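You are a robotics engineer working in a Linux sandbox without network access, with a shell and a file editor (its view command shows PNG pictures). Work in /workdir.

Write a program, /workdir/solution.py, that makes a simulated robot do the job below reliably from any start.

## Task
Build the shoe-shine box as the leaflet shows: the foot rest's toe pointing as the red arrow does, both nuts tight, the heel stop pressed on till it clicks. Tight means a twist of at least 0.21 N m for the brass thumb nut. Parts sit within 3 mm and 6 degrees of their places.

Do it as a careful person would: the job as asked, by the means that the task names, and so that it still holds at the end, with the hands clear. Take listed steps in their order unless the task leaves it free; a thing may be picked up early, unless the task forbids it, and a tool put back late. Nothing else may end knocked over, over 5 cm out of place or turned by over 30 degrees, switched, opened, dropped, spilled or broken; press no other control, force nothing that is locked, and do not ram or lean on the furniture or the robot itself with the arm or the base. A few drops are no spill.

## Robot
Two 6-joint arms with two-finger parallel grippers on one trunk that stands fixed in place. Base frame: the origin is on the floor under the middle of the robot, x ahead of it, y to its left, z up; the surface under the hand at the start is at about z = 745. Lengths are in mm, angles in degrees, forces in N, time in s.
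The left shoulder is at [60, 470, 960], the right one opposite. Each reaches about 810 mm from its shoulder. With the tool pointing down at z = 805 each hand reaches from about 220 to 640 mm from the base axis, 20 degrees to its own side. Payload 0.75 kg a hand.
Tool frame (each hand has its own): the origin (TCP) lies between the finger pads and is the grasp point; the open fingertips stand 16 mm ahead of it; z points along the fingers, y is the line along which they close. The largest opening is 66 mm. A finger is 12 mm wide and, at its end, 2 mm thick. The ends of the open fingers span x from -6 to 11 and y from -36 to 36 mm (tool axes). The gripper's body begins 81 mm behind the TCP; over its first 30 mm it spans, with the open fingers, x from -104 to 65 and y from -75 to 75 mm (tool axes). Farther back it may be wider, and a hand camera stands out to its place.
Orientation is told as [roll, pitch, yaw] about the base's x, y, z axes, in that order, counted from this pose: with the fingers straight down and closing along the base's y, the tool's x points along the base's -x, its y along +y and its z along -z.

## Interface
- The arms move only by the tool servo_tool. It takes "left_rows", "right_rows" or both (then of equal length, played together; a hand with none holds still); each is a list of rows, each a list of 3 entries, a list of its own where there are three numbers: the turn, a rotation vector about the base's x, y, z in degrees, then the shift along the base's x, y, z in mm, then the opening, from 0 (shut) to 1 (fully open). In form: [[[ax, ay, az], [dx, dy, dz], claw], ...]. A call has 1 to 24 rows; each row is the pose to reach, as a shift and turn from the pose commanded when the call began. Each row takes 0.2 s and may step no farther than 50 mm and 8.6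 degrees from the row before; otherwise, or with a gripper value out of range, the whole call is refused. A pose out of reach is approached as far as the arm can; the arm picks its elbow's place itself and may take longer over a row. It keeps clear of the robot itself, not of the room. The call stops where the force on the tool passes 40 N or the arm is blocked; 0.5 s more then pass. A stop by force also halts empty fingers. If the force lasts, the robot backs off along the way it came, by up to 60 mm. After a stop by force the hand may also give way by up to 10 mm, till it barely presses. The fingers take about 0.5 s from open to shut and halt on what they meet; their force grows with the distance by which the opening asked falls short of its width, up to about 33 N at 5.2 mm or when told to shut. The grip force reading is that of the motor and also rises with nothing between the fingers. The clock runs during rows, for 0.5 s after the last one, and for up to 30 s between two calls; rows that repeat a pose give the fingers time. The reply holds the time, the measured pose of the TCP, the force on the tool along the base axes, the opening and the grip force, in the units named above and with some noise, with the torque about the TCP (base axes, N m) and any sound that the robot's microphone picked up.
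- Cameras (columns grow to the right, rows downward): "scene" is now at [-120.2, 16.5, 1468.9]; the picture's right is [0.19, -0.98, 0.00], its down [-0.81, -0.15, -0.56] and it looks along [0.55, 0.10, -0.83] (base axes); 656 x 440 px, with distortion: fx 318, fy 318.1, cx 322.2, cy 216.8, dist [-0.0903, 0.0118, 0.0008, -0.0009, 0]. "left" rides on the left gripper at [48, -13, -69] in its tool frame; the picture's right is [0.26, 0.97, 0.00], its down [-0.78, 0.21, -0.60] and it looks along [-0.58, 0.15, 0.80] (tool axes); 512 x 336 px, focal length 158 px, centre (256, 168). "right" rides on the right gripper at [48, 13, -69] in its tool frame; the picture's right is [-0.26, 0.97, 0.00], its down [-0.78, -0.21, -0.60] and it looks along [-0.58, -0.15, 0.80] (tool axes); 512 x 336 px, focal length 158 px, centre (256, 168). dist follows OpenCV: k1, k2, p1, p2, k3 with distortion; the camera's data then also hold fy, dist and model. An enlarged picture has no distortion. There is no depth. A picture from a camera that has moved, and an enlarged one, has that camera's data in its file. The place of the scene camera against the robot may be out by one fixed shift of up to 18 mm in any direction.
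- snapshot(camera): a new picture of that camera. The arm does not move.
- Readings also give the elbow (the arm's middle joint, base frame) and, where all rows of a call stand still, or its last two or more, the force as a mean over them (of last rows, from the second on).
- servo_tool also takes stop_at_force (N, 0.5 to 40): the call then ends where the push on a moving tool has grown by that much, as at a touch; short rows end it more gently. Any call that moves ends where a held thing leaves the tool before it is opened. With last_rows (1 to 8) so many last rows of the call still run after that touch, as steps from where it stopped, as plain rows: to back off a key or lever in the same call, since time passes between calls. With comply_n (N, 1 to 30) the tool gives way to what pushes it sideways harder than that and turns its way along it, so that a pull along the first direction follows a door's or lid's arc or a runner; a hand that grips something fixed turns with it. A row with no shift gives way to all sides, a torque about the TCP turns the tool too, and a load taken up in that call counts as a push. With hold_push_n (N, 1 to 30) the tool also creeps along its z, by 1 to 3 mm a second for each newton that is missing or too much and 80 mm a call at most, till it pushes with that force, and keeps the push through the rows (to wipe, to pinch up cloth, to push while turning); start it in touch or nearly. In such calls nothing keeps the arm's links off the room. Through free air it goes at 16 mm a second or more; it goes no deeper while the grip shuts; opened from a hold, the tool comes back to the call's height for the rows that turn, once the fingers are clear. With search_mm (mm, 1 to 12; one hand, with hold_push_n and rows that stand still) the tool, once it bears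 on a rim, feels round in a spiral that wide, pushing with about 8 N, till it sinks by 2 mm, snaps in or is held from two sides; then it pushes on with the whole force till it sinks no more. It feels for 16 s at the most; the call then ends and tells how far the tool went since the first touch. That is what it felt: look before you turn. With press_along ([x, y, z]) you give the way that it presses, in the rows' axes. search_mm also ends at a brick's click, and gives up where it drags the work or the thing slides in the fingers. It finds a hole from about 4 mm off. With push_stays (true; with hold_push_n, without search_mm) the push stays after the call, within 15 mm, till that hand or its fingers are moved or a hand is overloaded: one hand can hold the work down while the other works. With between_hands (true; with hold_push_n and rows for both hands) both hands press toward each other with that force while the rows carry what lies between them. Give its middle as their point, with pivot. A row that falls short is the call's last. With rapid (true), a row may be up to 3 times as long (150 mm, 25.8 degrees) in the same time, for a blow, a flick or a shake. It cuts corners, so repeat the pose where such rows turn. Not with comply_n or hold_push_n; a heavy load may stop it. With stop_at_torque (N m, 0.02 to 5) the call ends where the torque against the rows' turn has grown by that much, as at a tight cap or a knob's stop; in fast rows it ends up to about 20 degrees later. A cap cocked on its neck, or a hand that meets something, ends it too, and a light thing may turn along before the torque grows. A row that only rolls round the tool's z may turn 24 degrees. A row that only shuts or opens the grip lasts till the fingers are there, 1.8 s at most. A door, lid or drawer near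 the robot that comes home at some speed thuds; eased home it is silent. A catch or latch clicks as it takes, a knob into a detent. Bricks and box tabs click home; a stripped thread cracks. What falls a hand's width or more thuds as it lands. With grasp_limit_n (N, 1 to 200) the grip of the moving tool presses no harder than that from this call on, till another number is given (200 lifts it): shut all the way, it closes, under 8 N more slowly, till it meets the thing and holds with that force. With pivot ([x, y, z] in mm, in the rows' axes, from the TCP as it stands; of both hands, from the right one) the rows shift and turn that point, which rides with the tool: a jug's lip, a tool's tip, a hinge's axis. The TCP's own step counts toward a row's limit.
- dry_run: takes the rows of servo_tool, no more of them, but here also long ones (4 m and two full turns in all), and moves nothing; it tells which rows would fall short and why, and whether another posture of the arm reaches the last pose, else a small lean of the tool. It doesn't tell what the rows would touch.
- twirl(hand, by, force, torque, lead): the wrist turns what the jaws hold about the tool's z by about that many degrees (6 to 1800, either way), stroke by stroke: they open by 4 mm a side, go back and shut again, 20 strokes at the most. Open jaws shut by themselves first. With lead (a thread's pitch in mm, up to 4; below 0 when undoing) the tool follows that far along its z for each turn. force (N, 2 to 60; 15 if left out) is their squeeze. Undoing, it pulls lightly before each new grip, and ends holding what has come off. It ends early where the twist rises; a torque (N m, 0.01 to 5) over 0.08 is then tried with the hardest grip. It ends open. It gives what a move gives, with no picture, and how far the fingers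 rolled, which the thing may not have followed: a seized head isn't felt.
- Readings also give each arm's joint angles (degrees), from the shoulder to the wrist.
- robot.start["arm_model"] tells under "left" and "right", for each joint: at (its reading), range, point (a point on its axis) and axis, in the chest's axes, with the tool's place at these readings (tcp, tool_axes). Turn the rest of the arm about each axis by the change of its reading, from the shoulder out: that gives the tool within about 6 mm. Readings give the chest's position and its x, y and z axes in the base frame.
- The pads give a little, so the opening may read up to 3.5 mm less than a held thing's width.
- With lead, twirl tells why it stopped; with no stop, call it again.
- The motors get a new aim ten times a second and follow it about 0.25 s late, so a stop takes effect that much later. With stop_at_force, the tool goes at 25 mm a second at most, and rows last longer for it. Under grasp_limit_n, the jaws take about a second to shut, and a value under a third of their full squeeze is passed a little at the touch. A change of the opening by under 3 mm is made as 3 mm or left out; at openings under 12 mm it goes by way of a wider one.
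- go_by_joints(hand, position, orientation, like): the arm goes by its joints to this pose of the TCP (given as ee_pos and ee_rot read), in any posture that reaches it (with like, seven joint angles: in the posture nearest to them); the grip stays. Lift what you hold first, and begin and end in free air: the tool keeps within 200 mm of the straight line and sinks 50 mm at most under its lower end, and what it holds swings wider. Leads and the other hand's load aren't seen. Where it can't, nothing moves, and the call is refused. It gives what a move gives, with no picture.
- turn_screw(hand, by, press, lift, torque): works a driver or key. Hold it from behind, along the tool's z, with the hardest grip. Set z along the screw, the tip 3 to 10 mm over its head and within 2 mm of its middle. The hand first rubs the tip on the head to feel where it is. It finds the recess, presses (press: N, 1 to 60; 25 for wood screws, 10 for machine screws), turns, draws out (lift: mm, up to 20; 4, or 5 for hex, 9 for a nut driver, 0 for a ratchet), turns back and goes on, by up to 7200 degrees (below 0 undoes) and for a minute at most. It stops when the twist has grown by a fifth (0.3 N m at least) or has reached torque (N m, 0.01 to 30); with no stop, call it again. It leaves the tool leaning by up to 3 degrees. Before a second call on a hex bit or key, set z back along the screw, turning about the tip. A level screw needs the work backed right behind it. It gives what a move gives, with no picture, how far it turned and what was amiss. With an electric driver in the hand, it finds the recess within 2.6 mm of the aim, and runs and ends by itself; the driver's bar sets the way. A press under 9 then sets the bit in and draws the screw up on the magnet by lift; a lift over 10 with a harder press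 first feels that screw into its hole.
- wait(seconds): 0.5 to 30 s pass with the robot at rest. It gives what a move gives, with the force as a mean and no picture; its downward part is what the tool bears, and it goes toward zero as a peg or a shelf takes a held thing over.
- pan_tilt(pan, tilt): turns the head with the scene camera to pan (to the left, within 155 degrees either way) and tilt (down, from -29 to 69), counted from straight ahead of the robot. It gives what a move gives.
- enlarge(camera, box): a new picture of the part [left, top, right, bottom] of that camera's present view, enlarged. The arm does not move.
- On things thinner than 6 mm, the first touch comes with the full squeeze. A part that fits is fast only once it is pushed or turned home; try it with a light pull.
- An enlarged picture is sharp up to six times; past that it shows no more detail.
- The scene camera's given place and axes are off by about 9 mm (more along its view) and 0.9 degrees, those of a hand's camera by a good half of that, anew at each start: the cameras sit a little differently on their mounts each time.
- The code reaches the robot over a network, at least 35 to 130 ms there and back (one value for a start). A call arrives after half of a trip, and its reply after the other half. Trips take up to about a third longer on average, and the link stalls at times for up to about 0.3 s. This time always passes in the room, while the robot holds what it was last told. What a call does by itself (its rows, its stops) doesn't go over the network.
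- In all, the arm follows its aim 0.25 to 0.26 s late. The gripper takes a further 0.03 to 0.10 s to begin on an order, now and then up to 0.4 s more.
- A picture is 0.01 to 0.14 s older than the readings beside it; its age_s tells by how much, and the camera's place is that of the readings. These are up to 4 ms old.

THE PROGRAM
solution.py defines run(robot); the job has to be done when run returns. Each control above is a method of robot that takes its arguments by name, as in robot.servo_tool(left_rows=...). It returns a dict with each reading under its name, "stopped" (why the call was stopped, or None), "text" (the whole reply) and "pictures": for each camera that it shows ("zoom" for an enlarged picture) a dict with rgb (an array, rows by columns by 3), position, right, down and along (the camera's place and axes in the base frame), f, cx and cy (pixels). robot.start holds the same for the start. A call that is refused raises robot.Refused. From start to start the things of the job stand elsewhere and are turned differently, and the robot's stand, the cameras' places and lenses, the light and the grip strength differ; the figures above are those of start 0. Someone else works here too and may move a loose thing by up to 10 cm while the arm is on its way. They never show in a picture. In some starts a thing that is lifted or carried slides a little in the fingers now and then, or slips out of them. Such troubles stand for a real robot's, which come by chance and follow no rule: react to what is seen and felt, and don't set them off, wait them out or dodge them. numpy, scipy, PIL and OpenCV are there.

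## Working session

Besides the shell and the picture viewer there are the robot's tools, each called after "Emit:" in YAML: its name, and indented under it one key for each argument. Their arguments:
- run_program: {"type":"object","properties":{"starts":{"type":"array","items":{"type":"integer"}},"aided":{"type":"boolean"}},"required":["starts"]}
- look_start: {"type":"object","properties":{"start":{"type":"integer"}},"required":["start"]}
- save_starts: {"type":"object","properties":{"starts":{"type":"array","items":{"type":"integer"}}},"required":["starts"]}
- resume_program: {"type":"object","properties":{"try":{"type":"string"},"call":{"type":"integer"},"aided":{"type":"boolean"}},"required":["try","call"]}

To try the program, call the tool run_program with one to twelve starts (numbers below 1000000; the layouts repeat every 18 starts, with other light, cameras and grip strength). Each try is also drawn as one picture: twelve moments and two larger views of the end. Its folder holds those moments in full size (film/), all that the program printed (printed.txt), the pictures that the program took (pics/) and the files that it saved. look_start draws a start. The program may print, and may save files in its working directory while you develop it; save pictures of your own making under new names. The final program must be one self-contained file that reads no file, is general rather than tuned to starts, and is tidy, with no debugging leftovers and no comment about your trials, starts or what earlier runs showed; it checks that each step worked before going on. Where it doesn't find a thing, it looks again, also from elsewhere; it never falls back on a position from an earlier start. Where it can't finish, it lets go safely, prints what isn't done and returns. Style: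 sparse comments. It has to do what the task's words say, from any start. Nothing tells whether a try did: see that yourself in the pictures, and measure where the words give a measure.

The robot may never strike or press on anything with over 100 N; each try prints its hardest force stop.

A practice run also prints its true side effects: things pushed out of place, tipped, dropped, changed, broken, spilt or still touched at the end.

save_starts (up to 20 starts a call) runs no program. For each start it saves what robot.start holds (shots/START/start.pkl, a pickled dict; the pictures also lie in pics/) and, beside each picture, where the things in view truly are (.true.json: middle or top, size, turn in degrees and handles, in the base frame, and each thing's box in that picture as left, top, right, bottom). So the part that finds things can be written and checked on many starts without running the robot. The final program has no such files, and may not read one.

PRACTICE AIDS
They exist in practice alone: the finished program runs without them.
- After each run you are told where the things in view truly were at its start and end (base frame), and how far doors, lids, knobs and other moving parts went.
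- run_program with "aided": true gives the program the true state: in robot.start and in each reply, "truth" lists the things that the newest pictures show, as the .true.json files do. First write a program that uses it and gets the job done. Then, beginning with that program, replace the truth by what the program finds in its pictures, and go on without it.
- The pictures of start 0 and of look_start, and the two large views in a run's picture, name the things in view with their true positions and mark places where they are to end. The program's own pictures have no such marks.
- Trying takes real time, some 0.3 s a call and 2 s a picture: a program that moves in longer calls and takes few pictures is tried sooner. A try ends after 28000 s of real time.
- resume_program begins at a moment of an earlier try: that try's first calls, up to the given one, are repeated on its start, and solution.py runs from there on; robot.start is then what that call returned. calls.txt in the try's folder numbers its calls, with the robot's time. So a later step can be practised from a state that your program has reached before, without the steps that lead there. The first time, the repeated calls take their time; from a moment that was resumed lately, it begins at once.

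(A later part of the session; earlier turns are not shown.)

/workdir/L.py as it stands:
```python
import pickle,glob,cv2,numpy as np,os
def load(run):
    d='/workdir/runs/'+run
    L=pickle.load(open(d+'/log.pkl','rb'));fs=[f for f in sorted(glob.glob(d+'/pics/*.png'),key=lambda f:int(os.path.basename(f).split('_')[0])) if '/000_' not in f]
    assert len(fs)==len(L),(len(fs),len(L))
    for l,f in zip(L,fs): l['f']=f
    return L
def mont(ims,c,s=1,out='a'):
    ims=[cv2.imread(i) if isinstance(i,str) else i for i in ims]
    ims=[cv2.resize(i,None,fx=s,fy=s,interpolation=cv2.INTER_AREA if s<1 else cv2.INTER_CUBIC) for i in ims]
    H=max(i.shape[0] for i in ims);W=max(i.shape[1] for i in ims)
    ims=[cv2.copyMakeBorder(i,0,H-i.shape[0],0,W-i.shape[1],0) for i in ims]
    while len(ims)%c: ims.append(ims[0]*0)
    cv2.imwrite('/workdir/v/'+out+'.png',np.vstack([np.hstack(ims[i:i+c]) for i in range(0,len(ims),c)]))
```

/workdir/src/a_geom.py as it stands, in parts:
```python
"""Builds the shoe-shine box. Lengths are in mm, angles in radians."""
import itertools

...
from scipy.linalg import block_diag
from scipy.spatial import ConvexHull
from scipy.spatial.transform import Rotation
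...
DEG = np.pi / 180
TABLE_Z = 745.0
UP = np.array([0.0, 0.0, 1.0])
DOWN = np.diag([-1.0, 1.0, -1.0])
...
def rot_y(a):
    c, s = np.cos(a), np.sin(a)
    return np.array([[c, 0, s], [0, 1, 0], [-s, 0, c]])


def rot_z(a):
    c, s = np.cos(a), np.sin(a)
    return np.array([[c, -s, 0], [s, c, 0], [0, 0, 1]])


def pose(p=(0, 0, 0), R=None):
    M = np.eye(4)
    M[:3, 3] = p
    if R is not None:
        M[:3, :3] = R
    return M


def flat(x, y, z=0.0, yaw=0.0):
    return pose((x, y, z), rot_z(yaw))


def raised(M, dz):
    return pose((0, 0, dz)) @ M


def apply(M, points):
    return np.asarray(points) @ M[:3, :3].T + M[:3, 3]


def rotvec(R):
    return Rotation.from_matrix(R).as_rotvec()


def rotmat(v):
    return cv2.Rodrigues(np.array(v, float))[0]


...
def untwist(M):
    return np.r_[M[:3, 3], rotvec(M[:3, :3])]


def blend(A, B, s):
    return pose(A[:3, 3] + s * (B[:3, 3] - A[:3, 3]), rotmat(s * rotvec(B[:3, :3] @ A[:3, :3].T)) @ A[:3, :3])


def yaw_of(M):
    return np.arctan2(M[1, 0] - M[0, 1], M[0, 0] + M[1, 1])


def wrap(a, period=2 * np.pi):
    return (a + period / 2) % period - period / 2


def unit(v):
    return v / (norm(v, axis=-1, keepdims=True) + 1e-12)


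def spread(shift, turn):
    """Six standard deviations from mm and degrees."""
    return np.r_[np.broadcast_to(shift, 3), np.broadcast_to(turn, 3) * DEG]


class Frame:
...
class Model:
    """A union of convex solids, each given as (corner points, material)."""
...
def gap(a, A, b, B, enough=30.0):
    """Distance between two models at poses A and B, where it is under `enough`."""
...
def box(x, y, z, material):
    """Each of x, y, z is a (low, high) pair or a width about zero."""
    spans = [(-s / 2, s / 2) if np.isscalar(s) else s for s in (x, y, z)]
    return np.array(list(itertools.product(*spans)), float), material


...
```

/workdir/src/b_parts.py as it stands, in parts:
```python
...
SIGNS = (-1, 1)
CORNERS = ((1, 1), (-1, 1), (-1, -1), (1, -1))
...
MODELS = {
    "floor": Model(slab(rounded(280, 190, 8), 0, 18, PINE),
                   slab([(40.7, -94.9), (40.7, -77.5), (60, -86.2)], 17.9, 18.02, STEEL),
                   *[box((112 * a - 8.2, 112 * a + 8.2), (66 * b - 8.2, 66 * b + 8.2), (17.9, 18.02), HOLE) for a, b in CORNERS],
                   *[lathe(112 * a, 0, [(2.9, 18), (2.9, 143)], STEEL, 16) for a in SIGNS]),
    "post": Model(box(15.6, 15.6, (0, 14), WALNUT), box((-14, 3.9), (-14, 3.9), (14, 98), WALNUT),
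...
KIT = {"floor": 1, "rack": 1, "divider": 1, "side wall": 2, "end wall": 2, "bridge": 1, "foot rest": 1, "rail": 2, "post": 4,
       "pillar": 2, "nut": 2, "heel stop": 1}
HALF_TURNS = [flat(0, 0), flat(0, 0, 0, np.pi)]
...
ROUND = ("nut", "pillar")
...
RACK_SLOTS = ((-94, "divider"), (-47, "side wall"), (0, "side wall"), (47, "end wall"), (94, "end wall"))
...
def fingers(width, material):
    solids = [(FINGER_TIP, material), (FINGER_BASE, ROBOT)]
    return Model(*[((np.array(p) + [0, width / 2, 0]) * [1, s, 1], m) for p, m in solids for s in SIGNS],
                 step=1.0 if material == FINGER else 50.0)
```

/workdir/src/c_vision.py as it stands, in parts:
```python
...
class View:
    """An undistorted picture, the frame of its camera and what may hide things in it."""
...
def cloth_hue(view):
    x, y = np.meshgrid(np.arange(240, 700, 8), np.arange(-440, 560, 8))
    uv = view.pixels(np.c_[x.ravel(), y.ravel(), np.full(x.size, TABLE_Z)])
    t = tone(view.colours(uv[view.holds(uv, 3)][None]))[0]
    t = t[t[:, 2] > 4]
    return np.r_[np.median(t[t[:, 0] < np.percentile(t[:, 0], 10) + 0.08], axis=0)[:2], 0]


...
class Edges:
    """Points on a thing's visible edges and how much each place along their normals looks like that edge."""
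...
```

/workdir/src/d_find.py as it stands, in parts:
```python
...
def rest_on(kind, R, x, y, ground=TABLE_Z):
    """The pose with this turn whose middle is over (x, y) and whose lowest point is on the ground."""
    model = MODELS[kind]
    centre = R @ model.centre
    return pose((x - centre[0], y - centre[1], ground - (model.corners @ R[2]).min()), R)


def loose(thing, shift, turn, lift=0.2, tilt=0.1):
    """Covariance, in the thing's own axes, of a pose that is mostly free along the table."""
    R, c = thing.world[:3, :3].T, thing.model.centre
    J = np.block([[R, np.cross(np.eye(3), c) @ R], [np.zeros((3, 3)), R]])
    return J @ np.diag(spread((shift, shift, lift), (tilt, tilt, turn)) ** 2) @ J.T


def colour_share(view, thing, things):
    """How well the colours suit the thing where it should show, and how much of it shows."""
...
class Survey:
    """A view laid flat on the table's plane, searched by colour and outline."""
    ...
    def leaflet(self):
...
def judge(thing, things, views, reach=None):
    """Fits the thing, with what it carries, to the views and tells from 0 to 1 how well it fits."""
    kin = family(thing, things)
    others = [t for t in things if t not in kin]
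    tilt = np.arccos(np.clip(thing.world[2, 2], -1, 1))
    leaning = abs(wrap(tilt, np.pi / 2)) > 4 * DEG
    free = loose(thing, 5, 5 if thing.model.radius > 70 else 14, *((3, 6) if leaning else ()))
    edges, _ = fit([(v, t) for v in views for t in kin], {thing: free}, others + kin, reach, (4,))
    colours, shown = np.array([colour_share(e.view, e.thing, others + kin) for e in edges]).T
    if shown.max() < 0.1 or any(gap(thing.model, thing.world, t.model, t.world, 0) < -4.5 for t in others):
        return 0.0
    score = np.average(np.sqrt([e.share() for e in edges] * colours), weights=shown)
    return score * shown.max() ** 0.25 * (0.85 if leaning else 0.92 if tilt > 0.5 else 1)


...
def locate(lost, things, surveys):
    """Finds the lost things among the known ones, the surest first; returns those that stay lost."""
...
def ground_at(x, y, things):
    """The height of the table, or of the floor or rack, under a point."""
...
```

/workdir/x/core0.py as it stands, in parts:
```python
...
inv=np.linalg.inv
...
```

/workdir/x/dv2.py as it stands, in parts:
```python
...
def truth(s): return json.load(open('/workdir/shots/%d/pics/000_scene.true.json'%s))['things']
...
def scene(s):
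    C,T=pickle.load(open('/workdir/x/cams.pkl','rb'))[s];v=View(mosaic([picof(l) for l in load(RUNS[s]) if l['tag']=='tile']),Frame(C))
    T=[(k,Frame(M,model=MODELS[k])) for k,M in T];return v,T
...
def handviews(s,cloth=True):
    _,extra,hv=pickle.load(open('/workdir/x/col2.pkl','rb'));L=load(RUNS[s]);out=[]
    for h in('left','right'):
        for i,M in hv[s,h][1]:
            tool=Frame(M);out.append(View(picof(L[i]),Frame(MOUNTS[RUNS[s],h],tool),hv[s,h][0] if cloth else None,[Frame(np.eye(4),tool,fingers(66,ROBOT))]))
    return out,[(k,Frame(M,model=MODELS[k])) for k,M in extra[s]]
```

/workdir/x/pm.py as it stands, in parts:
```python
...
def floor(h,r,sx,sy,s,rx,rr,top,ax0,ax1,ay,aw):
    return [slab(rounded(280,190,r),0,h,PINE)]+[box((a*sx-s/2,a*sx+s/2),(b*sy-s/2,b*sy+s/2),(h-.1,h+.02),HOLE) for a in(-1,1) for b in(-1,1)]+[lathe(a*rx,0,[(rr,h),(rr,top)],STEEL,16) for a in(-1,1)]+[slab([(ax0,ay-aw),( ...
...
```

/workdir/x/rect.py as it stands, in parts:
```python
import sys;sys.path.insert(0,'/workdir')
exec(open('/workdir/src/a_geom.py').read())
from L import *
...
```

```bash
cd /workdir; cat > src/e_arm.py <<'E'


# ---------------------------------------------------------------- the arms

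UPPER, BEND, FOREARM, WRIST = np.hypot(59.5, 300), np.arctan2(59.5, 300), 300.0, 199.75
JOINT_LOW, JOINT_HIGH = np.array([[-110, -80, 14, -105, 10, -165], [110, 66, 165, 105, 122, 165]]) * DEG
TIP = np.array([4.0, 0.0, 16.0])
BODY = Model(box((-38, 15), 150, (-105, -72), ROBOT), box((-40, 42), 84, (-200, -62), ROBOT), box((33, 67), 66, (-105, -58), ROBOT),
             box((-104, -35), 60, (-135, -81), ROBOT), box(100, 110, (-250, -150), ROBOT), step=6.0)
LINK = Model(box(90, 100, (-45, 320), ROBOT), step=12.0)
BASE_PLATE = Frame(np.eye(4), model=Model(box((-200, 180), 1200, (700, 835), ROBOT), step=20.0))
EYE = np.eye(4)


class Setback(Exception):
    """A step that failed in a way that a fresh look may mend."""


@functools.lru_cache(None)
def blind_fingers(width):
    return fingers(width, ROBOT)


class Arm:
    """Poses and joint angles are the true ones: the readings plus this arm's calibrated offsets."""

    def __init__(self, name):
        self.name, self.side = name, 1 if name == "left" else -1
        self.shoulder = np.array([60.0, 470 * self.side, 960])
        along = unit(np.array([-0.578, 0.1535 * self.side, 0.8015]))
        down = unit(np.cross(along, [0.2565 * self.side, 0.9665, 0]))
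        self.mount = pose((47.84, -12.63 * self.side, -69.04), np.c_[np.cross(down, along), down, along])
        self.offsets, self.tool, self.held, self.cloth = np.zeros(6), Frame(EYE), None, None
        self.opening, self.aim, self.slack = 66.0, np.zeros(6), np.zeros(6)
        # Per joint: what the gravity model leaves over and the half width of the friction band, with their covariance.
        self.play = np.c_[np.zeros(6), np.array([0.35, 0.65, 0.55, 0.1, 0.15, 0.35]) * DEG]
        self.play_cov = np.tile(np.diag([0.3, 0.15]) ** 2 * DEG ** 2, (6, 1, 1))

    def chain(self, q):
        R0 = rot_z(q[0])
        R1, R2 = R0 @ rot_y(q[1] + BEND), R0 @ rot_y(q[1] + q[2])
        elbow = self.shoulder + UPPER * R1[:, 2]
        R = R2 @ rot_z(q[3]) @ rot_y(q[4]) @ rot_z(q[5])
        return pose(self.shoulder, R1), pose(elbow, R2), pose(elbow + FOREARM * R2[:, 2] + WRIST * R[:, 2], R)

    def fk(self, q):
        return self.chain(q)[2]

    def jacobian(self, q):
        """In the tool's axes."""
        upper, fore, M = self.chain(q)
        wrist = M[:3, 3] - WRIST * M[:3, 2]
        axes = np.array([UP, upper[:3, 1], upper[:3, 1], fore[:3, 2], fore[:3, :3] @ rot_z(q[3])[:, 1], M[:3, 2]])
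        lever = M[:3, 3] - np.array([self.shoulder, self.shoulder, fore[:3, 3], wrist, wrist, wrist])
        return np.vstack([M[:3, :3].T @ np.cross(axes, lever).T, M[:3, :3].T @ axes.T])

    def ik(self, M, draw_in=False):
        """Joint angles for a pose, or None; with draw_in, a pose too far out is pulled toward the shoulder."""
        w = M[:3, 3] - WRIST * M[:3, 2] - self.shoulder
        r, most = np.hypot(w[0], w[1]), UPPER + FOREARM - (4.0 if draw_in else 0.3)
        if r * r + w[2] ** 2 > most ** 2:
            if not draw_in or abs(w[2]) > most:
                return None
            r = np.sqrt(most ** 2 - w[2] ** 2)
        bend = np.arccos(max((r * r + w[2] ** 2 - UPPER ** 2 - FOREARM ** 2) / (2 * UPPER * FOREARM), -1))
        q0 = np.arctan2(w[1], w[0])
        q1 = np.arctan2(r, w[2]) - np.arctan2(FOREARM * np.sin(bend), UPPER + FOREARM * np.cos(bend)) - BEND
        R = (rot_z(q0) @ rot_y(q1 + bend + BEND)).T @ M[:3, :3]
        q = np.array([q0, q1, bend + BEND, np.arctan2(R[1, 2], R[0, 2]), np.arccos(min(R[2, 2], 1)), np.arctan2(R[2, 1], -R[2, 0])])
        return q if (q > JOINT_LOW).all() and (q < JOINT_HIGH).all() else None

    def sag(self, q):
        """How far gravity draws each joint from its aim."""
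        upper, fore, M = self.chain(q)
        out = np.array([np.cos(q[0]), np.sin(q[0]), 0])
        a, b, c = upper[:3, 2] @ out, fore[:3, 2] @ out, M[:3, 2] @ out
        elbow = 3.75 * b + 0.74 * c
        return np.array([0, 0.15 * (6.15 * a + elbow), 0.2 * elbow, 0, 0, 0]) * DEG

    def read(self, reply):
        name = self.name
        q = np.delete(reply[name + "_joint angles"], 2) * DEG * ([-1, 1, 1, -1, 1, -1] if self.side > 0 else 1)
        M = pose(reply[name + "_ee_pos"], Rotation.from_euler("xyz", reply[name + "_ee_rot"], degrees=True).as_matrix() @ DOWN)
        scale = 1 / spread(0.03, 0.03)
        J = np.vstack([self.jacobian(q) * scale[:, None], np.eye(6) / (0.03 * DEG)])
        self.reading = q + np.linalg.lstsq(J, np.r_[untwist(inv(self.fk(q)) @ M) * scale, np.zeros(6)], rcond=None)[0]
        self.width, self.force = reply[name + "_grip_width"], np.array(reply[name + "_wrist_force"])
        self.tool.local = self.fk(self.q)

    @property
    def q(self):
        return self.reading + self.offsets

    def aim_for(self, q, slack):
        return q - self.offsets - self.sag(q) - self.play[:, 0] + self.play[:, 1] * slack

    def aims(self, path):
        """Aims that take the joints along a path, each one leading its joint by the friction band."""
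        aims, before = [], self.q
        for q in path:
            self.slack = np.clip(self.slack + (q - before) / (0.025 * DEG), -1, 1)
            aims.append(self.aim_for(q, self.slack))
            before = q
        return aims

    def learn(self, start):
        """Updates the friction model after a move through free air."""
        miss = self.aim_for(self.q, self.slack) - self.aim
        for j, travel in enumerate(self.reading - start):
            P = self.play_cov[j]
            P += np.diag([1, 0.1]) * (min(0.01 + 0.3 * abs(travel), 0.15) * DEG) ** 2
            if abs(self.slack[j]) == 1 and abs(miss[j]) < 2.5 * DEG:
                h = np.array([1, -self.slack[j]])
                gain = P @ h / (h @ P @ h + (0.07 * DEG) ** 2)
                self.play[j] += gain * miss[j]
                P -= np.outer(gain, h @ P)
        self.play[:, 1] = np.clip(self.play[:, 1], 0, 1.5 * DEG)

    def shape(self, q, width):
        upper, fore, M = self.chain(q)
        return [(blind_fingers(round(width)), M), (BODY, M), (LINK, fore), (LINK, upper)]

    def clearance(self, q, width, things, load=None, enough=30.0):
        """Least gap between the arm, with a (model, pose in the tool) load, and the things or the table."""
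        shape = self.shape(q, width)[:3]
        shape += [(load[0], shape[0][1] @ load[1])] if load else []
        least = enough
        for k, (model, M) in enumerate(shape):
            extra = (0, 4, 10, 0)[k]
            low = (model.corners @ M[2, :3]).min() + M[2, 3]
            least = min(least, low - TABLE_Z - extra)
            for thing in things + [BASE_PLATE]:
                W = thing.world
                if least > -3 and low - extra - least < W[2, 3] + (thing.model.body @ W[2, :3]).max() + 130 * (thing.kind == "floor"):
                    least = min(least, gap(model, M, thing.model, W, max(least, 0) + extra) - extra)
        return least

    def strain(self, q):
        """How much a posture costs in precision."""
        tilt = np.arccos(-self.fk(q)[2, 2]) / DEG
        near_limit = np.maximum(1 - np.minimum(q - JOINT_LOW, JOINT_HIGH - q) / (np.array([1, 5, 28, 25, 18, 12]) * DEG), 0)
        return (tilt / 45) ** 2 + 3 * (near_limit ** 2).sum() + 0.05 * abs(q[5])

    def line(self, A, B, step=12.0):
        """Joint path of a straight move, with a short first row to take up the slack; None if out of reach."""
        length = max(norm(B[:3, 3] - A[:3, 3]), 250 * norm(rotvec(B[:3, :3] @ A[:3, :3].T)))
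        n = int(length / step) + 1
        shares = ([0.7 / length] if length / n > 2.5 else []) + [(k + 1) / n for k in range(n)]
        path = [self.ik(blend(A, B, s)) for s in shares]
        return None if any(q is None for q in path) else path

    def sweep(self, a, b, step=36.0):
        """Joint path of a move that is straight in the joints."""
        poses = [self.fk(a + (b - a) * k / 4) for k in range(5)]
        length = 4 * max(max(norm(B[:3, 3] - A[:3, 3]), 330 * norm(rotvec(B[:3, :3] @ A[:3, :3].T))) for A, B in zip(poses, poses[1:]))
        n = int(length / step) + 1
        return [a + (b - a) * (k + 1) / n for k in range(n)]

    def rise(self, q, things, load, least):
        """Postures above this one, 20 mm apart, as far up as they are free."""
        path, M = [q], self.fk(q)
        while len(path) < 17:
            q = self.ik(raised(M, 20 * len(path)), True)
            if q is None or self.clearance(q, self.opening, things, load, 12) < least:
                return
            path.append(q)
            yield q

    def route(self, goal, things):
        """A free joint path to the goal: up, across and down, as low as it can be."""
        load = self.held and (self.held.model, self.held.local)
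        ends = [self.clearance(q, self.opening, things, load, 19) - 1 for q in (self.q, goal)]
        across = self.sweep(self.q, goal, 15)
        if len(across) < 9 and all(self.clearance(q, self.opening, things, load, 19) > min(ends) for q in across):
            return self.sweep(self.q, goal)
        up, down = ([q] + list(self.rise(q, things, load, min(end, 6))) for q, end in zip((self.q, goal), ends))
        free = [[k for k, q in enumerate(side) if self.clearance(q, self.opening, things, load, 19) > 18] for side in (up, down)]
        for i, j in sorted(itertools.product(*[ks[::2] + ks[-1:] for ks in free]), key=lambda ij: sum(ij) + max(ij)):
            across = self.sweep(up[i], down[j], 18)
            if all(self.clearance(q, self.opening, things, load, 19) > 18 for q in across[len(across) // 2::-1] + across[len(across) // 2:]):
                return up[1:i + 1] + up[i:i + 1] * (i > 0) + self.sweep(up[i], down[j]) + down[j::-1] * (j > 0)
        return None


class Rig:
    """The robot: both arms and the three cameras."""

    def __init__(self, robot):
        self.robot, self.arms = robot, [Arm("left"), Arm("right")]
        self.head, self.lens, self.cloth = Frame(EYE), None, None
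        self.take(robot.start)

    def take(self, reply):
        self.reply = reply
        for arm in self.arms:
            arm.read(reply)

    def other(self, arm):
        return self.arms[arm is self.arms[0]]

    def send(self, aims, **options):
        """Plays joint aims, the same number for each arm given."""
        tracks = {arm: [arm.aim] + list(track) for arm, track in aims.items()}
        pieces = [1] + [max(len(arm.sweep(t[k], t[k + 1], 45)) for arm, t in tracks.items()) for k in range(len(next(iter(aims.values()))))]
        tracks = {arm: [t[k - 1] + (t[k] - t[k - 1]) * (i + 1) / pieces[k] for k in range(1, len(t)) for i in range(pieces[k])]
                  for arm, t in tracks.items()}
        for k in range(0, sum(pieces) - 1, 24):
            rows = {}
            for arm, track in tracks.items():
                A = arm.fk(arm.aim)
                rows[arm.name + "_rows"] = [[(rotvec(B[:3, :3] @ A[:3, :3].T) / DEG).tolist(), (B[:3, 3] - A[:3, 3]).tolist(), arm.opening / 66]
                                            for B in map(arm.fk, track[k:k + 24])]
                arm.aim = track[k:k + 24][-1]
            self.take(self.robot.servo_tool(**rows, **options))
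            if self.reply["stopped"]:
                for arm in tracks:
                    arm.aim, arm.slack = arm.reading.copy(), np.zeros(6)
                raise Setback("the %s arm was stopped: %s" % (" and ".join(a.name for a in tracks), self.reply["stopped"]))

    def follow(self, arm, path, free=True, **options):
        if path is None:
            raise Setback("the %s arm has no free way" % arm.name)
        start = arm.reading
        self.send({arm: arm.aims(path)}, **options)
        if free:
            arm.learn(start)

    def straight(self, arm, M, step=12.0, free=True):
        self.follow(arm, arm.line(arm.tool.world, M, step), free)

    def settle(self, arm, M, points=(TIP,), within=0.6, tries=5):
        """Corrects until these points of the tool are where the pose M puts them."""
        for _ in range(tries):
            if norm(apply(M, points) - apply(arm.tool.world, points), axis=1).max() < within:
                break
            self.straight(arm, M)

    def relax(self, arm):
        arm.slack = np.zeros(6)
        self.send({arm: [arm.aim_for(arm.q, arm.slack)]})

    def grip(self, arm, width, **options):
        arm.opening = float(np.clip(width, 0, 66))
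        self.send({arm: [arm.aim] * 2}, **options)

    def reset(self, arm, q):
        """Goes by the joints, after which the commanded pose is known again."""
        arm.aim, arm.slack = arm.aim_for(q, 0), np.zeros(6)
        M = arm.fk(arm.aim)
        like = np.insert(arm.aim * ([-1, 1, 1, -1, 1, -1] if arm.side > 0 else 1), 2, 0) / DEG
        self.take(self.robot.go_by_joints(hand=arm.name, position=M[:3, 3].tolist(), like=like.tolist(),
                                          orientation=Rotation.from_matrix(M[:3, :3] @ DOWN).as_euler("xyz", degrees=True).tolist()))

    def enlarge(self, camera, uv, size, zoom=6):
        low, high = uv.min(0), uv.max(0)
        half = size / 2 * np.clip(((high - low) / size).max(), 1 / zoom, 1)
        centre = np.clip((low + high) / 2, half, size - half)
        reply = self.robot.enlarge(camera=camera, box=[int(round(v)) for v in np.r_[centre - half, centre + half]])
        return reply["pictures"]["zoom"]

    def scene_picture(self, points):
        lens = self.lens
        p = apply(inv(self.head.world), points)
        xy = p[:, :2] / p[:, 2:]
        r2 = (xy * xy).sum(1, keepdims=True)
        uv = lens["f"] * xy * (1 + lens["dist"][0] * r2 + lens["dist"][1] * r2 * r2) + [lens["cx"], lens["cy"]]
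        return self.enlarge("scene", uv, np.array(lens["rgb"].shape[1::-1]))

    def scene_view(self, picture):
        blockers = [Frame(M, model=model) for arm in self.arms for model, M in arm.shape(arm.q, arm.width)]
        return View(picture, self.head, self.cloth, blockers)

    def hand_view(self, arm, points, tool=None):
        """An enlarged picture that holds the points; its camera rides on a copy of the tool's frame."""
        tool = tool or Frame(arm.tool.world)
        camera = Frame(arm.mount, tool)
        p = apply(inv(camera.world), points)
        size = np.array([512, 336])
        uv = np.clip(size / 2 + 157.8 * p[:, :2] / np.maximum(p[:, 2:], 10), 0, size)
        return View(self.enlarge(arm.name, uv, size), camera, arm.cloth, [Frame(EYE, tool, blind_fingers(round(arm.width)))])
E
sed -i 's/^import itertools/import functools\nimport itertools/' src/a_geom.py
export OMP_NUM_THREADS=1 OPENBLAS_NUM_THREADS=1
cat > t16.py <<'E'
exec(open('x/dv2.py').read())
K={};exec('import numpy as np',K);K.update(globals());exec(open('x/kin.py').read(),K)
a=Arm('left')
for q in ([.2,.3,1.2,.2,1.5,.4],[-.8,.9,.5,.2,1.2,.4],[0,-.3,2,0,.9,0]):
    q=np.array(q);print(abs(a.fk(q)-K['fk']('left',q)).max(),abs(a.jacobian(q)-K['jac']('left',q)).max(),a.ik(a.fk(q))-q,a.sag(q)/DEG,K['grav']('left',q)*[0,.15,.2,0,0,0])
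v,T=scene(0);T=[f for k,f in T]
q=a.ik(pose((450,100,900),DOWN));t=time.time()
for i in range(20): c=a.clearance(q,40,T,None,19)
print(c,(time.time()-t)/20);t=time.time()
for i in range(200): a.ik(pose((450,100,900),DOWN))
print((time.time()-t)/200,{k:(len(m.cloud),len(m.planes)) for k,m in MODELS.items()},len(BODY.cloud),len(LINK.cloud),len(blind_fingers(40).cloud))
E
python3 t16.py
```

```text
1.1102230246251565e-16 5.684341886080802e-14 [-0.  0.  0. -0. -0. -0.] [0.   1.02 0.77 0.   0.   0.  ] [ 0.    1.03  0.78 -0.    0.    0.  ]
1.1368683772161603e-13 1.7053025658242404e-13 [ 0.  0. -0. -0.  0. -0.] [0.   1.43 0.81 0.   0.   0.  ] [ 0.    1.44  0.83 -0.    0.    0.  ]
2.2737367544323206e-13 1.5631940186722204e-13 [ 0. -0. -0.  0.  0.  0.] [0.   0.52 0.82 0.   0.   0.  ] [0.   0.53 0.83 0.   0.   0.  ]
19 0.0006920695304870605
4.200577735900879e-05 {'floor': (682, 91), 'post': (250, 80), 'side wall': (300, 18), 'end wall': (156, 6), 'divider': (228, 12), 'rail': (170, 104), 'bridge': (306, 178), 'nut': (88, 78), 'pillar': (162, 150), 'foot rest': (376, 158), 'heel stop': (64, 26), 'rack': (1446, 72), 'leaflet': (560, 5)} 772 200 97
```

```bash
cd /workdir; sed -i 's/step=1.0 if material == FINGER else 50.0/step=1.0 if material == FINGER else 4.0/' src/b_parts.py
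cat > src/f_plan.py <<'E'


# ---------------------------------------------------------------- planning

Grasp = namedtuple("Grasp", "pose width cost fine")
Step = namedtuple("Step", "kind poses entry aside")
Move = namedtuple("Move", "cost arm grasp target")
PAD = np.array([4.0, 0.0, 12.0])
HOVER, SPARE = 9.0, 13.0


def grasps_at(point, azimuth, width, tilts, cost=0.0, fine=True):
    """Tool poses in a part's frame that close along a level line; only `fine` ones are used to fit the part."""
    for tilt, roll in itertools.product(tilts, (0, np.pi)):
        R = rot_z(azimuth * DEG) @ rot_y(tilt * DEG) @ DOWN @ rot_z(roll)
        yield Grasp(pose(point - R @ PAD, R), width, cost, fine)


@functools.lru_cache(None)
def grasps(kind):
    some, many, around = range(-36, 37, 6), range(-110, 111, 10), range(0, 180, 15)
    sets = {
        "post": [((0, 0, z), a, 28, many, c) for z, c in ((78, 0), (86, 0.3), (58, 0.5)) for a in (0, 90)]
        + [((0, 0, 105), a, 8, (-65, -55, -45, 45, 55, 65), 1.5, False) for a in around],
        "side wall": [((x * s, 0, 41), 0, 6, some, c) for x, c in ((11, 0), (35, 1.5)) for s in SIGNS],
        "end wall": [((x * s, 0, z), 0, 6, some, (x / 36) ** 2 + (z - 69) / 10) for x in (16, 22, 28, 34) for z in (69, 75) for s in SIGNS],
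        "divider": [((x, 0, 42), 0, 6, some, abs(x) / 25) for x in (-25, 0, 25)],
        "rail": [((0, y, 8.5), 90, 28, some, abs(y) / 30, abs(y) < 30) for y in (-68, -45, -20, 0, 20, 45, 68)],
        "bridge": [((x, 0, 8.5), 0, 40, some, abs(x) / 25, abs(x) < 30) for x in (-75, -18, 0, 18, 75)],
        "foot rest": [((x, 0, 8), 0, 51 + 0.126 * (x + 20), some, abs(x - 5) / 25, abs(x) < 30) for x in (-40, -15, 5, 25)],
        "nut": [((0, 0, 10), a, 29, (0,)) for a in around] + [((0, 0, 10), a, 29, (-35, -25, -15, 15, 25, 35), 0, False) for a in around],
        "pillar": [((0, 0, 28), a, 28, range(-48, 49, 12)) for a in around],
        "heel stop": [((0, 0, 10), 90, 17.8, some), ((0, 0, 10), 0, 37.6, some, 0.3)]}
    model = MODELS[kind]
    return [g for s in sets[kind] for g in grasps_at(*s)
            if gap(BODY, g.pose, model, EYE, 9) > 8 and gap(blind_fingers(round(g.width + SPARE)), g.pose, model, EYE, 3) > 2]


def steps():
    """The leaflet's steps, in the floor's frame; `entry` is the height at which a part first meets its mates."""
    def step(kind, x, y, z, yaw, entry, turns, aside=(0, 0)):
        return Step(kind, [flat(x, y, z, yaw) @ turn for turn in turns], entry, np.r_[aside, 0.0])
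    any_turn = [flat(0, 0, 0, a * DEG) for a in range(0, 360, 30)]
    return [[step("post", 112 * a, 66 * b, 4, k * np.pi / 2, 14, [EYE]) for k, (a, b) in enumerate(CORNERS)],
            [step("side wall", 0, 73.5 * s, 18, 0, 84, HALF_TURNS) for s in SIGNS],
            [step("end wall", 119.5 * s, 0, 18, np.pi / 2, 84, HALF_TURNS, (11 * s, 0)) for s in SIGNS],
            [step("divider", 0, 0, 18, np.pi / 2, 55, HALF_TURNS)],
            [step("rail", 112 * s, 0, 102, 0, 41, HALF_TURNS) for s in SIGNS],
            [step("bridge", 0, 0, 116, 0, 27, HALF_TURNS)],
            [step("nut", 112 * s, 0, 130, 0, 13, any_turn) for s in SIGNS],
            [step("pillar", 45 * s, 0, 130, 0, 11, any_turn) for s in SIGNS],
            [step("foot rest", 0, 0, 164, 0, 11, [EYE])],
            [step("heel stop", -77, 0, 177, 0, 9, HALF_TURNS)]]


def backed(M, distance):
    return M @ pose((0, 0, -distance))


def effort(arm, M, rise):
    """Strain of working at a tool pose and `rise` above it."""
    if M[2, 2] < -0.25:
        low = arm.ik(M)
        high = None if low is None else arm.ik(raised(M, rise))
        if high is not None:
            return max(arm.strain(low), arm.strain(high))
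    return np.inf


def roomy(arm, M, grasp, things, least=2.0):
    """Whether the opened hand can come to this grasp and leave it along its fingers."""
    postures = (arm.ik(backed(M, d), d > 0) for d in (0, 14, 30, 50))
    return all(q is not None and arm.clearance(q, min(grasp.width + SPARE, 66), things, None, least + 1) > least for q in postures)


def picks(arms, thing, source):
    rise = 20 if "wall" in thing.kind or thing.kind == "divider" else 8
    moves = [Move(g.cost + 0.6 * effort(arm, source @ g.pose, rise), arm, g, source) for arm in arms for g in grasps(thing.kind)]
    return sorted((m for m in moves if m.cost < np.inf), key=lambda m: m.cost)


def fittings(moves, floor, open_steps):
    """Each pick carried on to each open place."""
    out = [Move(m.cost + 1.5 * effort(m.arm, floor @ M @ m.grasp.pose, step.entry + HOVER), m.arm, m.grasp, (step, M))
           for m in moves if m.grasp.fine for step in open_steps for M in step.poses]
    return sorted((m for m in out if m.cost < np.inf), key=lambda m: m.cost)


def direct_move(arms, thing, floor, open_steps, things):
    others = [t for t in things if t is not thing]
    verdicts = {}
    for m in fittings(picks(arms, thing, thing.world), floor, open_steps):
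        key = m.arm, id(m.grasp)
        if key not in verdicts:
            verdicts[key] = roomy(m.arm, thing.world @ m.grasp.pose, m.grasp, others)
        if verdicts[key] and roomy(m.arm, floor @ m.target[1] @ m.grasp.pose, m.grasp, others, 1.0):
            return m
    return None


def staged_move(arms, thing, floor, open_steps, things, table, keep_off=()):
    """A move to a free spot on the table from which the part can then be fitted well."""
    others, kind = [t for t in things if t is not thing], thing.kind
    first = list(itertools.islice((m for m in picks(arms, thing, thing.world)
                                   if roomy(m.arm, thing.world @ m.grasp.pose, m.grasp, others)), 40))
    upright = thing.world[2, 2] > 0.9
    first = first[:12] if upright else first
    second = fittings([Move(g.cost, arm, g, None) for arm in arms for g in grasps(kind)], floor, open_steps)
    second = list({(m.arm, id(m.grasp)): m for m in second[::-1]}.values())
    second = sorted(second, key=lambda m: m.cost)
    second = [m for arm in arms for m in [s for s in second if s.arm is arm][:26]]
    rests = [np.eye(3)] + [levelled(thing.world[:3, :3])] * (not upright)
    taken = np.vstack([apply(t.world, t.model.cloud[::4]) for t in others] + [apply(M, MODELS["floor"].cloud[::4]) for M in keep_off])
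    spots = np.array([p for p in itertools.product(range(250, 660, 25), range(-500, 640, 25))
                      if cv2.pointPolygonTest(table, p, True) > 45 and ground_at(*p, others) == TABLE_Z
                      and all((abs(apply(inv(M), (*p, 0))[:2]) > (140, 95)).any() for M in keep_off)])
    room = cKDTree(taken[:, :2]).query(spots)[0]
    middle = np.min([abs(norm(spots - m.arm.shoulder[:2], axis=1) - 430) for m in first or second], axis=0)
    shared = np.max([norm(spots - arm.shoulder[:2], axis=1) for arm in arms], axis=0)
    chosen = []
    for rank, count in ((middle / 4 - np.minimum(room, 100) + norm(spots - thing.world[:2, 3], axis=1) / 12, 6), (shared - np.minimum(room, 70) * 1.5, 14)):
        for k in np.argsort(rank):
            if len(chosen) < count and room[k] > 36 and all(norm(spots[k] - spots[j]) > 30 for j in chosen):
                chosen.append(k)
    options = []
    for k, rest, yaw in itertools.product(chosen, rests, range(0, 360, 15 if kind not in ROUND else 30)):
        M = rest_on(kind, rot_z(yaw * DEG) @ rest, *spots[k])
        ways = [sorted(((m.cost + 0.6 * effort(m.arm, M @ m.grasp.pose, 8), i) for i, m in enumerate(moves)))[:3] for moves in (first, second[::2])]
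        if ways[0] and ways[1] and ways[0][0][0] + ways[1][0][0] < np.inf:
            crowding = (max(100 - room[k], 0) / 60) ** 2 + norm(spots[k] - thing.world[:2, 3]) / 1000
            options += [(a + b + crowding, M, first[i], second[::2][j]) for (a, i), (b, j) in itertools.product(*ways) if a + b < np.inf]
    for cost, M, a, b in sorted(options, key=lambda o: o[0])[:400]:
        if (all(gap(thing.model, M, t.model, t.world, 16) > 15 for t in others)
                and all(gap(thing.model, M, MODELS["floor"], F, 21) > 20 for F in keep_off)
                and all(roomy(m.arm, M @ m.grasp.pose, m.grasp, others) for m in (a, b))):
            return Move(cost, a.arm, a.grasp, M)
    return None


def levelled(R):
    """The nearest turn with one of its axes plumb."""
    k = np.argmax(abs(R[2]))
    axis = R[:, k] * np.sign(R[2, k])
    return rotmat(unit(np.cross(axis, UP)) * np.arccos(min(axis[2], 1))) @ R


def rod_grasp(arm, floor, end, tilt, roll):
    p = apply(floor, (112 * end, 0, 118))
    R = rot_z(np.arctan2(*(p - arm.shoulder)[1::-1])) @ rot_y(-tilt * DEG) @ DOWN @ rot_z(roll * DEG)
    return pose(p - R @ PAD, R)


def floor_move(arms, floor, things):
    """How to carry the floor by its rods to where both arms reach it well: its poses, the grasps, what is in the way."""
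    fixed = [t for t in things if t.kind in ("rack", "leaflet")]
    parts = [t for t in things if t.parent is None and t is not floor and t not in fixed]
    model, start = floor.model, floor.world
    before = {t: gap(model, start, t.model, t.world, 15) for t in fixed + parts}

    def touched(poses, among):
        return [t for t in among if before[t] < 2 and t in parts
                or any(gap(model, M, t.model, t.world, 15) < min(14, before[t] - 1.5) for M in poses)]

    sites = []
    for x, y, turn, side in itertools.product(range(312, 440, 16), range(-20, 170, 12), (0, -10, 10, -20, 20), SIGNS):
        M = flat(x, y, TABLE_Z, (90 * side + turn) * DEG)
        swing = abs(wrap(yaw_of(M) - yaw_of(start)))
        if apply(M, model.body)[:, 0].min() > 212 and swing < 115 * DEG:
            sites.append((((x - 312) / 35) ** 2 + ((y - 76) / 30) ** 2 + (turn / 10) ** 2 + swing, M))
    sites = itertools.islice(((c, M) for c, M in sorted(sites, key=lambda s: s[0])
                              if all(gap(model, M, t.model, t.world, 23) > 22 for t in fixed)), 10)
    ways = []
    for cost, M in sites:
        for dx, dy, share in [(0, 0, 0.5)] + list(itertools.product((-50, 0), (-120, -60, 0), (0, 0.5, 1))):
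            via = pose((start[:3, 3] + M[:3, 3]) / 2 + (dx, dy, 0), blend(start, M, share)[:3, :3])
            poses = [blend(A, B, k / 8) for A, B in ((start, via), (via, M)) for k in range(1, 9)]
            if min(apply(P, model.body)[:, 0].min() for P in poses) > 200 and not touched(poses, fixed):
                in_way = touched(poses[1::2], parts)
                ways.append((cost + len(in_way) + np.hypot(dx, dy) / 200 + abs(share - 0.5) / 2, [start] + poses))
                if not in_way or len(ways) % 4 == 0:
                    break
    for _, poses in sorted(ways, key=lambda w: w[0]):
        end = np.sign(poses[-1][1, 0])
        holds = []
        for arm in arms:
            hold = [(end * arm.side, tilt, roll) for tilt in range(0, 66, 5) for roll in (0,)]
            costs = [max(effort(arm, rod_grasp(arm, M, *h), 15) for M in poses[::2]) for h in hold]
            holds.append(hold[np.argmin(costs)] if min(costs) < np.inf else None)
        if all(holds):
            postures = [[arm.ik(rod_grasp(arm, M, *h)) for arm, h in zip(arms, holds)] for M in poses[::2]]
            shapes = [[arm.shape(q, 30) for arm, q in zip(arms, qs)] for qs in postures]
            if all(gap(*a, *b, 11) > 10 for left, right in shapes for a in left[:3] for b in right[:3]):
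                brushed = [t for t in parts if any(arm.clearance(q, 30, [t], None, 13) < 12 for qs in postures for arm, q in zip(arms, qs))]
                return poses, holds, list(dict.fromkeys(touched(poses, parts) + brushed))
    return None
E
sed -i 's/^import itertools/import itertools\nfrom collections import namedtuple/; s/import ConvexHull/import ConvexHull, cKDTree/' src/a_geom.py
export OMP_NUM_THREADS=1 OPENBLAS_NUM_THREADS=1
cat > x/world.py <<'E'
def world(s):
    v,T=scene(s);v.cloth=cloth_hue(v);S=Survey(v);out=[]
    for k,F in T:
        if k in('divider','side wall','end wall'): continue
        t=Frame(F.world,kind=k);out.append(t)
        if k=='rack': out+=[Frame(flat(x,0,6,np.pi/2),t,kind=kk) for x,kk in RACK_SLOTS]
    out+=[Frame(F.world,kind=k) for k,F in handviews(s)[1] if k in('nut','heel stop') and not any(t.kind==k and norm(t.world[:3,3]-F.world[:3,3])<10 for t in out)]
    lf=Frame(S.leaflet(),kind='leaflet');fit([(v,lf)],{lf:loose(lf,12,1.5)},[],30,(6,));out.append(lf)
    L={1:(35,-75),3:(-30,90),7:(-20,90),12:(-75,-74),14:(-110,-76),16:(-92,90)}
    for t in truth(s):
        if t['tilt']>20:
            best=None
            for a in range(0,360,10):
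                for tl in (t['tilt'],180-t['tilt']):
                    R=rot_z(a*DEG)@rot_y(tl*DEG);p=Frame(pose(np.array(t['centre'])-R@[0,0,55],R),kind='post')
                    sc=np.sqrt(Edges(v,p,out,4).share(2.5)*colour_share(v,p,out)[0])
                    if best is None or sc>best[0]: best=sc,p
            judge(best[1],out+[best[1]],[v],6);out.append(best[1])
    return [(t.kind,t.world) for t in out if t.parent is None],S.table
E
cat > t16.py <<'E'
exec(open('x/dv2.py').read());exec(open('x/world.py').read())
W=[world(s) for s in range(18)];pickle.dump(W,open('x/worlds.pkl','wb'));print([len(w[0]) for w in W])
t=time.time();print({k:len(grasps(k)) for k in list(KIT)[2:]},time.time()-t)
E
python3 t16.py
cat > t19.py <<'E'
exec(open('x/dv2.py').read())
W=pickle.load(open('x/worlds.pkl','rb'));arms=[Arm('left'),Arm('right')]
def tl(M): return np.arccos(-M[2,2])/DEG
for s in map(int,sys.argv[1:]):
    t0=time.time();T=[Frame(M,kind=k) for k,M in W[s][0]];table=W[s][1]
    rack=[t for t in T if t.kind=='rack'][0];floor=[t for t in T if t.kind=='floor'][0];T+=[Frame(flat(x,0,6,np.pi/2),rack,kind=kk) for x,kk in RACK_SLOTS]
    r=floor_move(arms,floor,T)
    if r is None: print(s,'NO FLOOR MOVE');continue
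    poses,holds,way=r;F=poses[-1];o='%d F(%d,%d,%d) %s %.0fs|'%(s,*F[:2,3],yaw_of(F)/DEG,[h[1] for h in holds],time.time()-t0);ST=steps()
    for t in way:
        m=staged_move(arms,t,F,[g for g in ST if g[0].kind==t.kind][0],T,table,poses[::2])
        if m: o+=' c:%s(%d,%d)'%(t.kind[:3],*m.target[:2,3]);t.local=m.target
        else: o+=' c:%s FAIL'%t.kind
    floor.local=F;o+=' |'
    for g in ST:
        g=list(g);n=0
        while g:
            cand=[t for t in T if t.kind==g[0].kind and t.parent is not floor]
            d=[(direct_move(arms,t,F,g,T),t) for t in cand];good=[x for x in d if x[0]]
            m,t=min(good,key=lambda x:x[0].cost) if good else (None,cand[0])
            if (m is None or m.cost>2.2) and n<5:
                st=staged_move(arms,t,F,g,T,table)
                if st and (m is None or st.cost+.5<m.cost):
                    o+=' [%s%s %.1f t%d (%d,%d)%s]'%(t.kind[:2],st.arm.name[0].upper(),st.cost,tl(t.world@st.grasp.pose),*st.target[:2,3],'' if st.target[2,2]>.9 else 'lie');t.local=st.target;n+=1;continue
            if m is None: o+=' %s FAIL'%t.kind;step=g[0];M=step.poses[0]
            else: step,M=m.target;o+=' %s%s%.1f/%d'%(t.kind[:2],m.arm.name[0].upper(),m.cost,tl(F@M@m.grasp.pose))
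            t.parent,t.local=floor,M;g=[x for x in g if x is not step]
    print(o,'%.0fs'%(time.time()-t0),flush=True)
E
python3 t19.py 0 1 & python3 t19.py 11 13; wait
```

```text
[14, 15, 14, 15, 15, 13, 14, 15, 15, 15, 14, 14, 14, 15, 14, 15, 14, 15]
{'divider': 76, 'side wall': 96, 'end wall': 412, 'bridge': 126, 'foot rest': 101, 'rail': 180, 'post': 276, 'pillar': 216, 'nut': 168, 'heel stop': 52} 0.4923386573791504
0 NO FLOOR MOVE/workdir/src/e_arm.py:140: RuntimeWarning: invalid value encountered in arccos
  tilt = np.arccos(-self.fk(q)[2, 2]) / DEG
/workdir/src/e_arm.py:140: RuntimeWarning: invalid value encountered in arccos
  tilt = np.arccos(-self.fk(q)[2, 2]) / DEG
Traceback (most recent call last):
  File "/workdir/t19.py", line 20, in <module>
    m,t=min(good,key=lambda x:x[0].cost) if good else (None,cand[0])
                                                            ~~~~^^^
IndexError: list index out of range
Traceback (most recent call last):
  File "/workdir/t19.py", line 20, in <module>
    m,t=min(good,key=lambda x:x[0].cost) if good else (None,cand[0])
                                                            ~~~~^^^
IndexError: list index out of range
```

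```bash
cd /workdir; export OMP_NUM_THREADS=1 OPENBLAS_NUM_THREADS=1
python3 - <<'E'
p='/workdir/src/a_geom.py';s=open(p).read()
s=s.replace("def wrap(","def acos(c):\n    return np.arccos(min(max(c, -1.0), 1.0))\n\n\ndef wrap(")
open(p,'w').write(s)
for f in('d_find','e_arm','f_plan'):
    p='/workdir/src/%s.py'%f;s=open(p).read()
    s=s.replace("np.arccos(np.clip(thing.world[2, 2], -1, 1))","acos(thing.world[2, 2])").replace("np.arccos(min(R[2, 2], 1))","acos(R[2, 2])").replace("np.arccos(-self.fk(q)[2, 2])","acos(-self.fk(q)[2, 2])").replace("np.arccos(min(axis[2], 1))","acos(axis[2])").replace("np.arccos(max((r * r + w[2] ** 2 - UPPER ** 2 - FOREARM ** 2) / (2 * UPPER * FOREARM), -1))","acos((r * r + w[2] ** 2 - UPPER ** 2 - FOREARM ** 2) / (2 * UPPER * FOREARM))")
    open(p,'w').write(s)
p='/workdir/x/world.py';s=open(p).read()
s=s.replace("    return [(t.kind","    P=[Frame(EYE,kind=k) for k in('nut','heel stop') for i in range(KIT[k]-sum(t.kind==k for t in out))];out+=P\n    if P: print(s,locate(P,out,[S]))\n    return [(t.kind")
open(p,'w').write(s)
E
python3 t16.py | tail -2;sed -i 's/np.arccos(-M/acos(-M/' t19.py;python3 t19.py 1 2 & python3 t19.py 11 13; wait
```

```text
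[16, 16, 16, 16, 16, 16, 16, 16, 16, 16, 16, 16, 16, 16, 16, 16, 16, 16]
{'divider': 76, 'side wall': 96, 'end wall': 412, 'bridge': 126, 'foot rest': 101, 'rail': 180, 'post': 276, 'pillar': 216, 'nut': 168, 'heel stop': 52} 0.4862525463104248
1 F(312,76,-90) [0, 25] 0s| c:pil(275,-175) c:post FAIL | poL0.0/0 poL0.1/0 poL0.5/19 [poL 1.2 t38 (500,175)] poL0.0/0 siL0.1/0 siL0.1/0 enL0.3/0 enL0.4/6 diL0.1/0 raR0.1/0 [raR 3.4 t30 (500,25)] raL1.7/24 brR0.2/11 nuR0.0/0 nut FAIL piR0.2/0 piR0.7/24 [foR 0.6 t6 (477,-299)] foR0.3/11 heR1.8/36 11s
11 F(312,40,-90) [15, 5] 1s| c:pos(275,275) c:pos(475,525) c:nut(300,-300) | poL0.1/0 poL0.1/0 poL1.3/29 poL2.4/40 siL0.1/0 siL0.1/0 enL0.3/0 enL1.1/24 diL0.1/0 raR0.1/0 rail FAIL brR0.1/6 nuR0.0/0 nut FAIL piR0.0/0 piR0.5/11 foR0.2/6 [heR 1.5 t18 (525,-500)] heR1.1/24 13s
2 F(312,76,-90) [15, 20] 0s| | poL0.1/0 poL0.5/19 poL1.8/40 post FAIL siL0.1/0 siL0.1/0 enL0.3/0 enL0.4/6 diL0.1/0 raR0.2/11 [raR 1.7 t17 (475,0)] raL0.5/18 brR0.2/11 nuR0.0/0 nut FAIL piR0.2/0 piR0.7/24 foR0.3/11 heR1.8/36 4s
13 F(312,76,-90) [0, 20] 1s| c:bri(400,-325) c:nut(575,-400) | poL0.0/0 poL0.1/0 poL0.1/0 [poL 0.5 t9 (500,150)] poL0.2/10 siL0.1/0 siL0.1/0 enL0.3/0 enL0.4/6 diL0.1/0 raR0.2/6 [raR 2.4 t36 (475,50)] raL0.1/6 brR0.2/11 nuR0.0/0 [nuL 1.3 t35 (500,100)] nuL0.0/0 piR0.2/0 piR0.6/24 [foR 0.7 t12 (452,-223)] foR0.3/11 heR1.8/36 11s
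```

```bash
cd /workdir; export OMP_NUM_THREADS=1 OPENBLAS_NUM_THREADS=1
cat > t20.py <<'E'
exec(open('x/dv2.py').read())
W=pickle.load(open('x/worlds.pkl','rb'));arms=[Arm('left'),Arm('right')]
def mk(s):
    T=[Frame(M,kind=k) for k,M in W[s][0]];rack=[t for t in T if t.kind=='rack'][0]
    return T+[Frame(flat(x,0,6,np.pi/2),rack,kind=kk) for x,kk in RACK_SLOTS]
def why(s,kind,near):
    T=mk(s);t=min((t for t in T if t.kind==kind),key=lambda t:norm(t.world[:2,3]-near));O=[x for x in T if x is not t]
    P=picks(arms,t,t.world);print(s,kind,t.world[:3,3],t.world[:3,2],'yaw %.0f'%(yaw_of(t.world)/DEG),len(P))
    for m in P[:5]:
        M=t.world@m.grasp.pose;o=[]
        for d in(0,14,30,50):
            q=m.arm.ik(backed(M,d),d>0)
            o.append(None if q is None else min((round(m.arm.clearance(q,m.grasp.width+SPARE,[x] if x else [],None,9),1),x.kind if x else '') for x in O+[None]))
        print('  %.1f'%m.cost,m.arm.name,m.grasp.width,m.arm.ik(M)/DEG,[(float(a[0]),a[1]) if a else None for a in o])
if __name__=='__main__':
    why(2,'post',(814,335));why(1,'post',(612,253));why(11,'rail',(780,-400))
    T=mk(0);f=T[0]
    for arm in arms:
        for e in SIGNS: print(arm.name,e,[round(float(effort(arm,rod_grasp(arm,f.world,e,t,0),15)),1) for t in range(0,66,10)])
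E
python3 t20.py
```

```text
2 post [813.96 335.   745.  ] [-0. -0.  1.] yaw -29 0
1 post [650.77 288.34 760.26] [-0.72 -0.65  0.24] yaw -119 63
  0.1 left 28 [-18.9   48.2   68.76 -15.52  49.53 -56.19] [(8.2, 'end wall'), (9.0, ''), (9.0, ''), (9.0, '')]
  0.1 left 28 [-22.62  45.43  74.13  -2.06  41.79 -68.91] [(-3.0, 'floor'), (-2.0, 'floor'), (-2.0, 'floor'), (-2.7, 'floor')]
  0.2 left 28 [-23.46  45.04  75.06  -1.67  41.23 110.02] [(-30.3, 'floor'), (-16.6, 'floor'), (-0.6, 'floor'), (9.0, '')]
  0.2 left 28 [-19.68  47.47  70.08 -15.44  48.78 123.13] [(-17.4, 'floor'), (-3.4, 'floor'), (9.0, ''), (9.0, '')]
  0.2 left 28 [-15.54  52.6   61.39 -25.09  59.53 -48.3 ] [(-3.9, 'end wall'), (1.6, 'end wall'), (9.0, ''), (9.0, '')]
11 rail [ 763.37 -465.83  745.  ] [-0. -0.  1.] yaw 166 0
left -1 [0.0, 0.0, 0.2, 0.4, 2.9, inf, inf]
left 1 [inf, inf, inf, 0.4, 0.8, 3.2, inf]
right -1 [0.0, 0.0, 0.2, 0.4, 3.1, inf, inf]
right 1 [inf, inf, inf, inf, 0.8, 2.2, inf]
```

```bash
cd /workdir; export OMP_NUM_THREADS=1 OPENBLAS_NUM_THREADS=1
python3 - <<'E'
p='/workdir/src/e_arm.py';s=open(p).read()
s=s.replace("[[-110, -80, 14, -105, 10, -165], [110, 66, 165, 105, 122, 165]]","[[-110, -80, 13, -105, 8, -165], [110, 69.3, 170, 105, 124, 165]]")
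s=s.replace("        return q if (q > JOINT_LOW).all() and (q < JOINT_HIGH).all() else None","        return q if (q - self.offsets > JOINT_LOW).all() and (q - self.offsets < JOINT_HIGH).all() else None")
open(p,'w').write(s)
p='/workdir/src/f_plan.py';s=open(p).read()
s=s.replace("(-65, -55, -45, 45, 55, 65), 1.5","(-60, -55, -50, -40, 40, 50, 55, 60), 1.5").replace("range(-110, 111, 10), range","[*range(-110, 111, 10), -55, 55], range")
open(p,'w').write(s)
E
cat > t16.py <<'E'
__name__='x';exec(open('t20.py').read())
why(2,'post',(814,335));why(10,'post',(794,243))
T=mk(0);f=T[0]
for side in SIGNS:
  F=flat(312,76,745,side*np.pi/2);poses=[blend(f.world,F,k/8) for k in range(9)]
  print([int(apply(P,f.model.body)[:,0].min()) for P in poses])
  for arm in arms: print([round(float(max(effort(arm,rod_grasp(arm,M,side*arm.side,t,0),15) for M in poses)),1) for t in range(0,66,5)])
  for M in poses[::2]:
    qs=[arm.ik(rod_grasp(arm,M,side*arm.side,40 if side*arm.side>0 else 0,0)) for arm in arms]
    if all(q is not None for q in qs): print([int(gap(*a,*b,31)) for a in arms[0].shape(qs[0],30)[:3] for b in arms[1].shape(qs[1],30)[:3]])
E
python3 t16.py
```

```text
2 post [813.96 335.   745.  ] [-0. -0.  1.] yaw -29 2
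  3.6 left 28 [ -3.83  69.03  41.38 -86.55  23.69  95.41] [(-6.9, 'post'), (-7.8, 'post'), (-3.2, 'post'), None]
  3.8 left 28 [ -3.71  69.17  42.62 -89.66  23.75 -81.15] [(-8.7, 'post'), (-8.4, 'post'), (-8.3, 'post'), None]
10 post [794.11 243.29 745.  ] [0. 0. 1.] yaw 142 0
[303, 284, 255, 233, 217, 208, 205, 209, 217]
[0.0, 0.0, 0.0, 0.1, 0.2, 0.4, 1.5, inf, inf, inf, inf, inf, inf, inf]
[inf, inf, inf, inf, inf, inf, inf, 1.5, inf, inf, inf, inf, inf, inf]
[31, 31, 31, 31, -12, -19, 31, 31, 31]
[31, 31, 31, 31, 15, 31, 31, 31, 31]
[31, 31, 31, 31, 31, 31, 31, 31, 31]
[31, 31, 31, 31, 31, 31, 31, 31, 31]
[303, 275, 251, 233, 220, 212, 210, 211, 217]
[inf, inf, inf, inf, inf, 1.3, 1.5, inf, inf, inf, inf, inf, inf, inf]
[0.0, 0.0, 0.0, 0.1, 0.2, 0.3, 0.5, 1.7, inf, inf, inf, inf, inf, inf]
[31, 31, 31, 31, -1, 31, 31, 3, 31]
[31, 31, 31, 31, 17, 31, 31, 31, 31]
[31, 31, 31, 31, 31, 31, 31, 31, 31]
```

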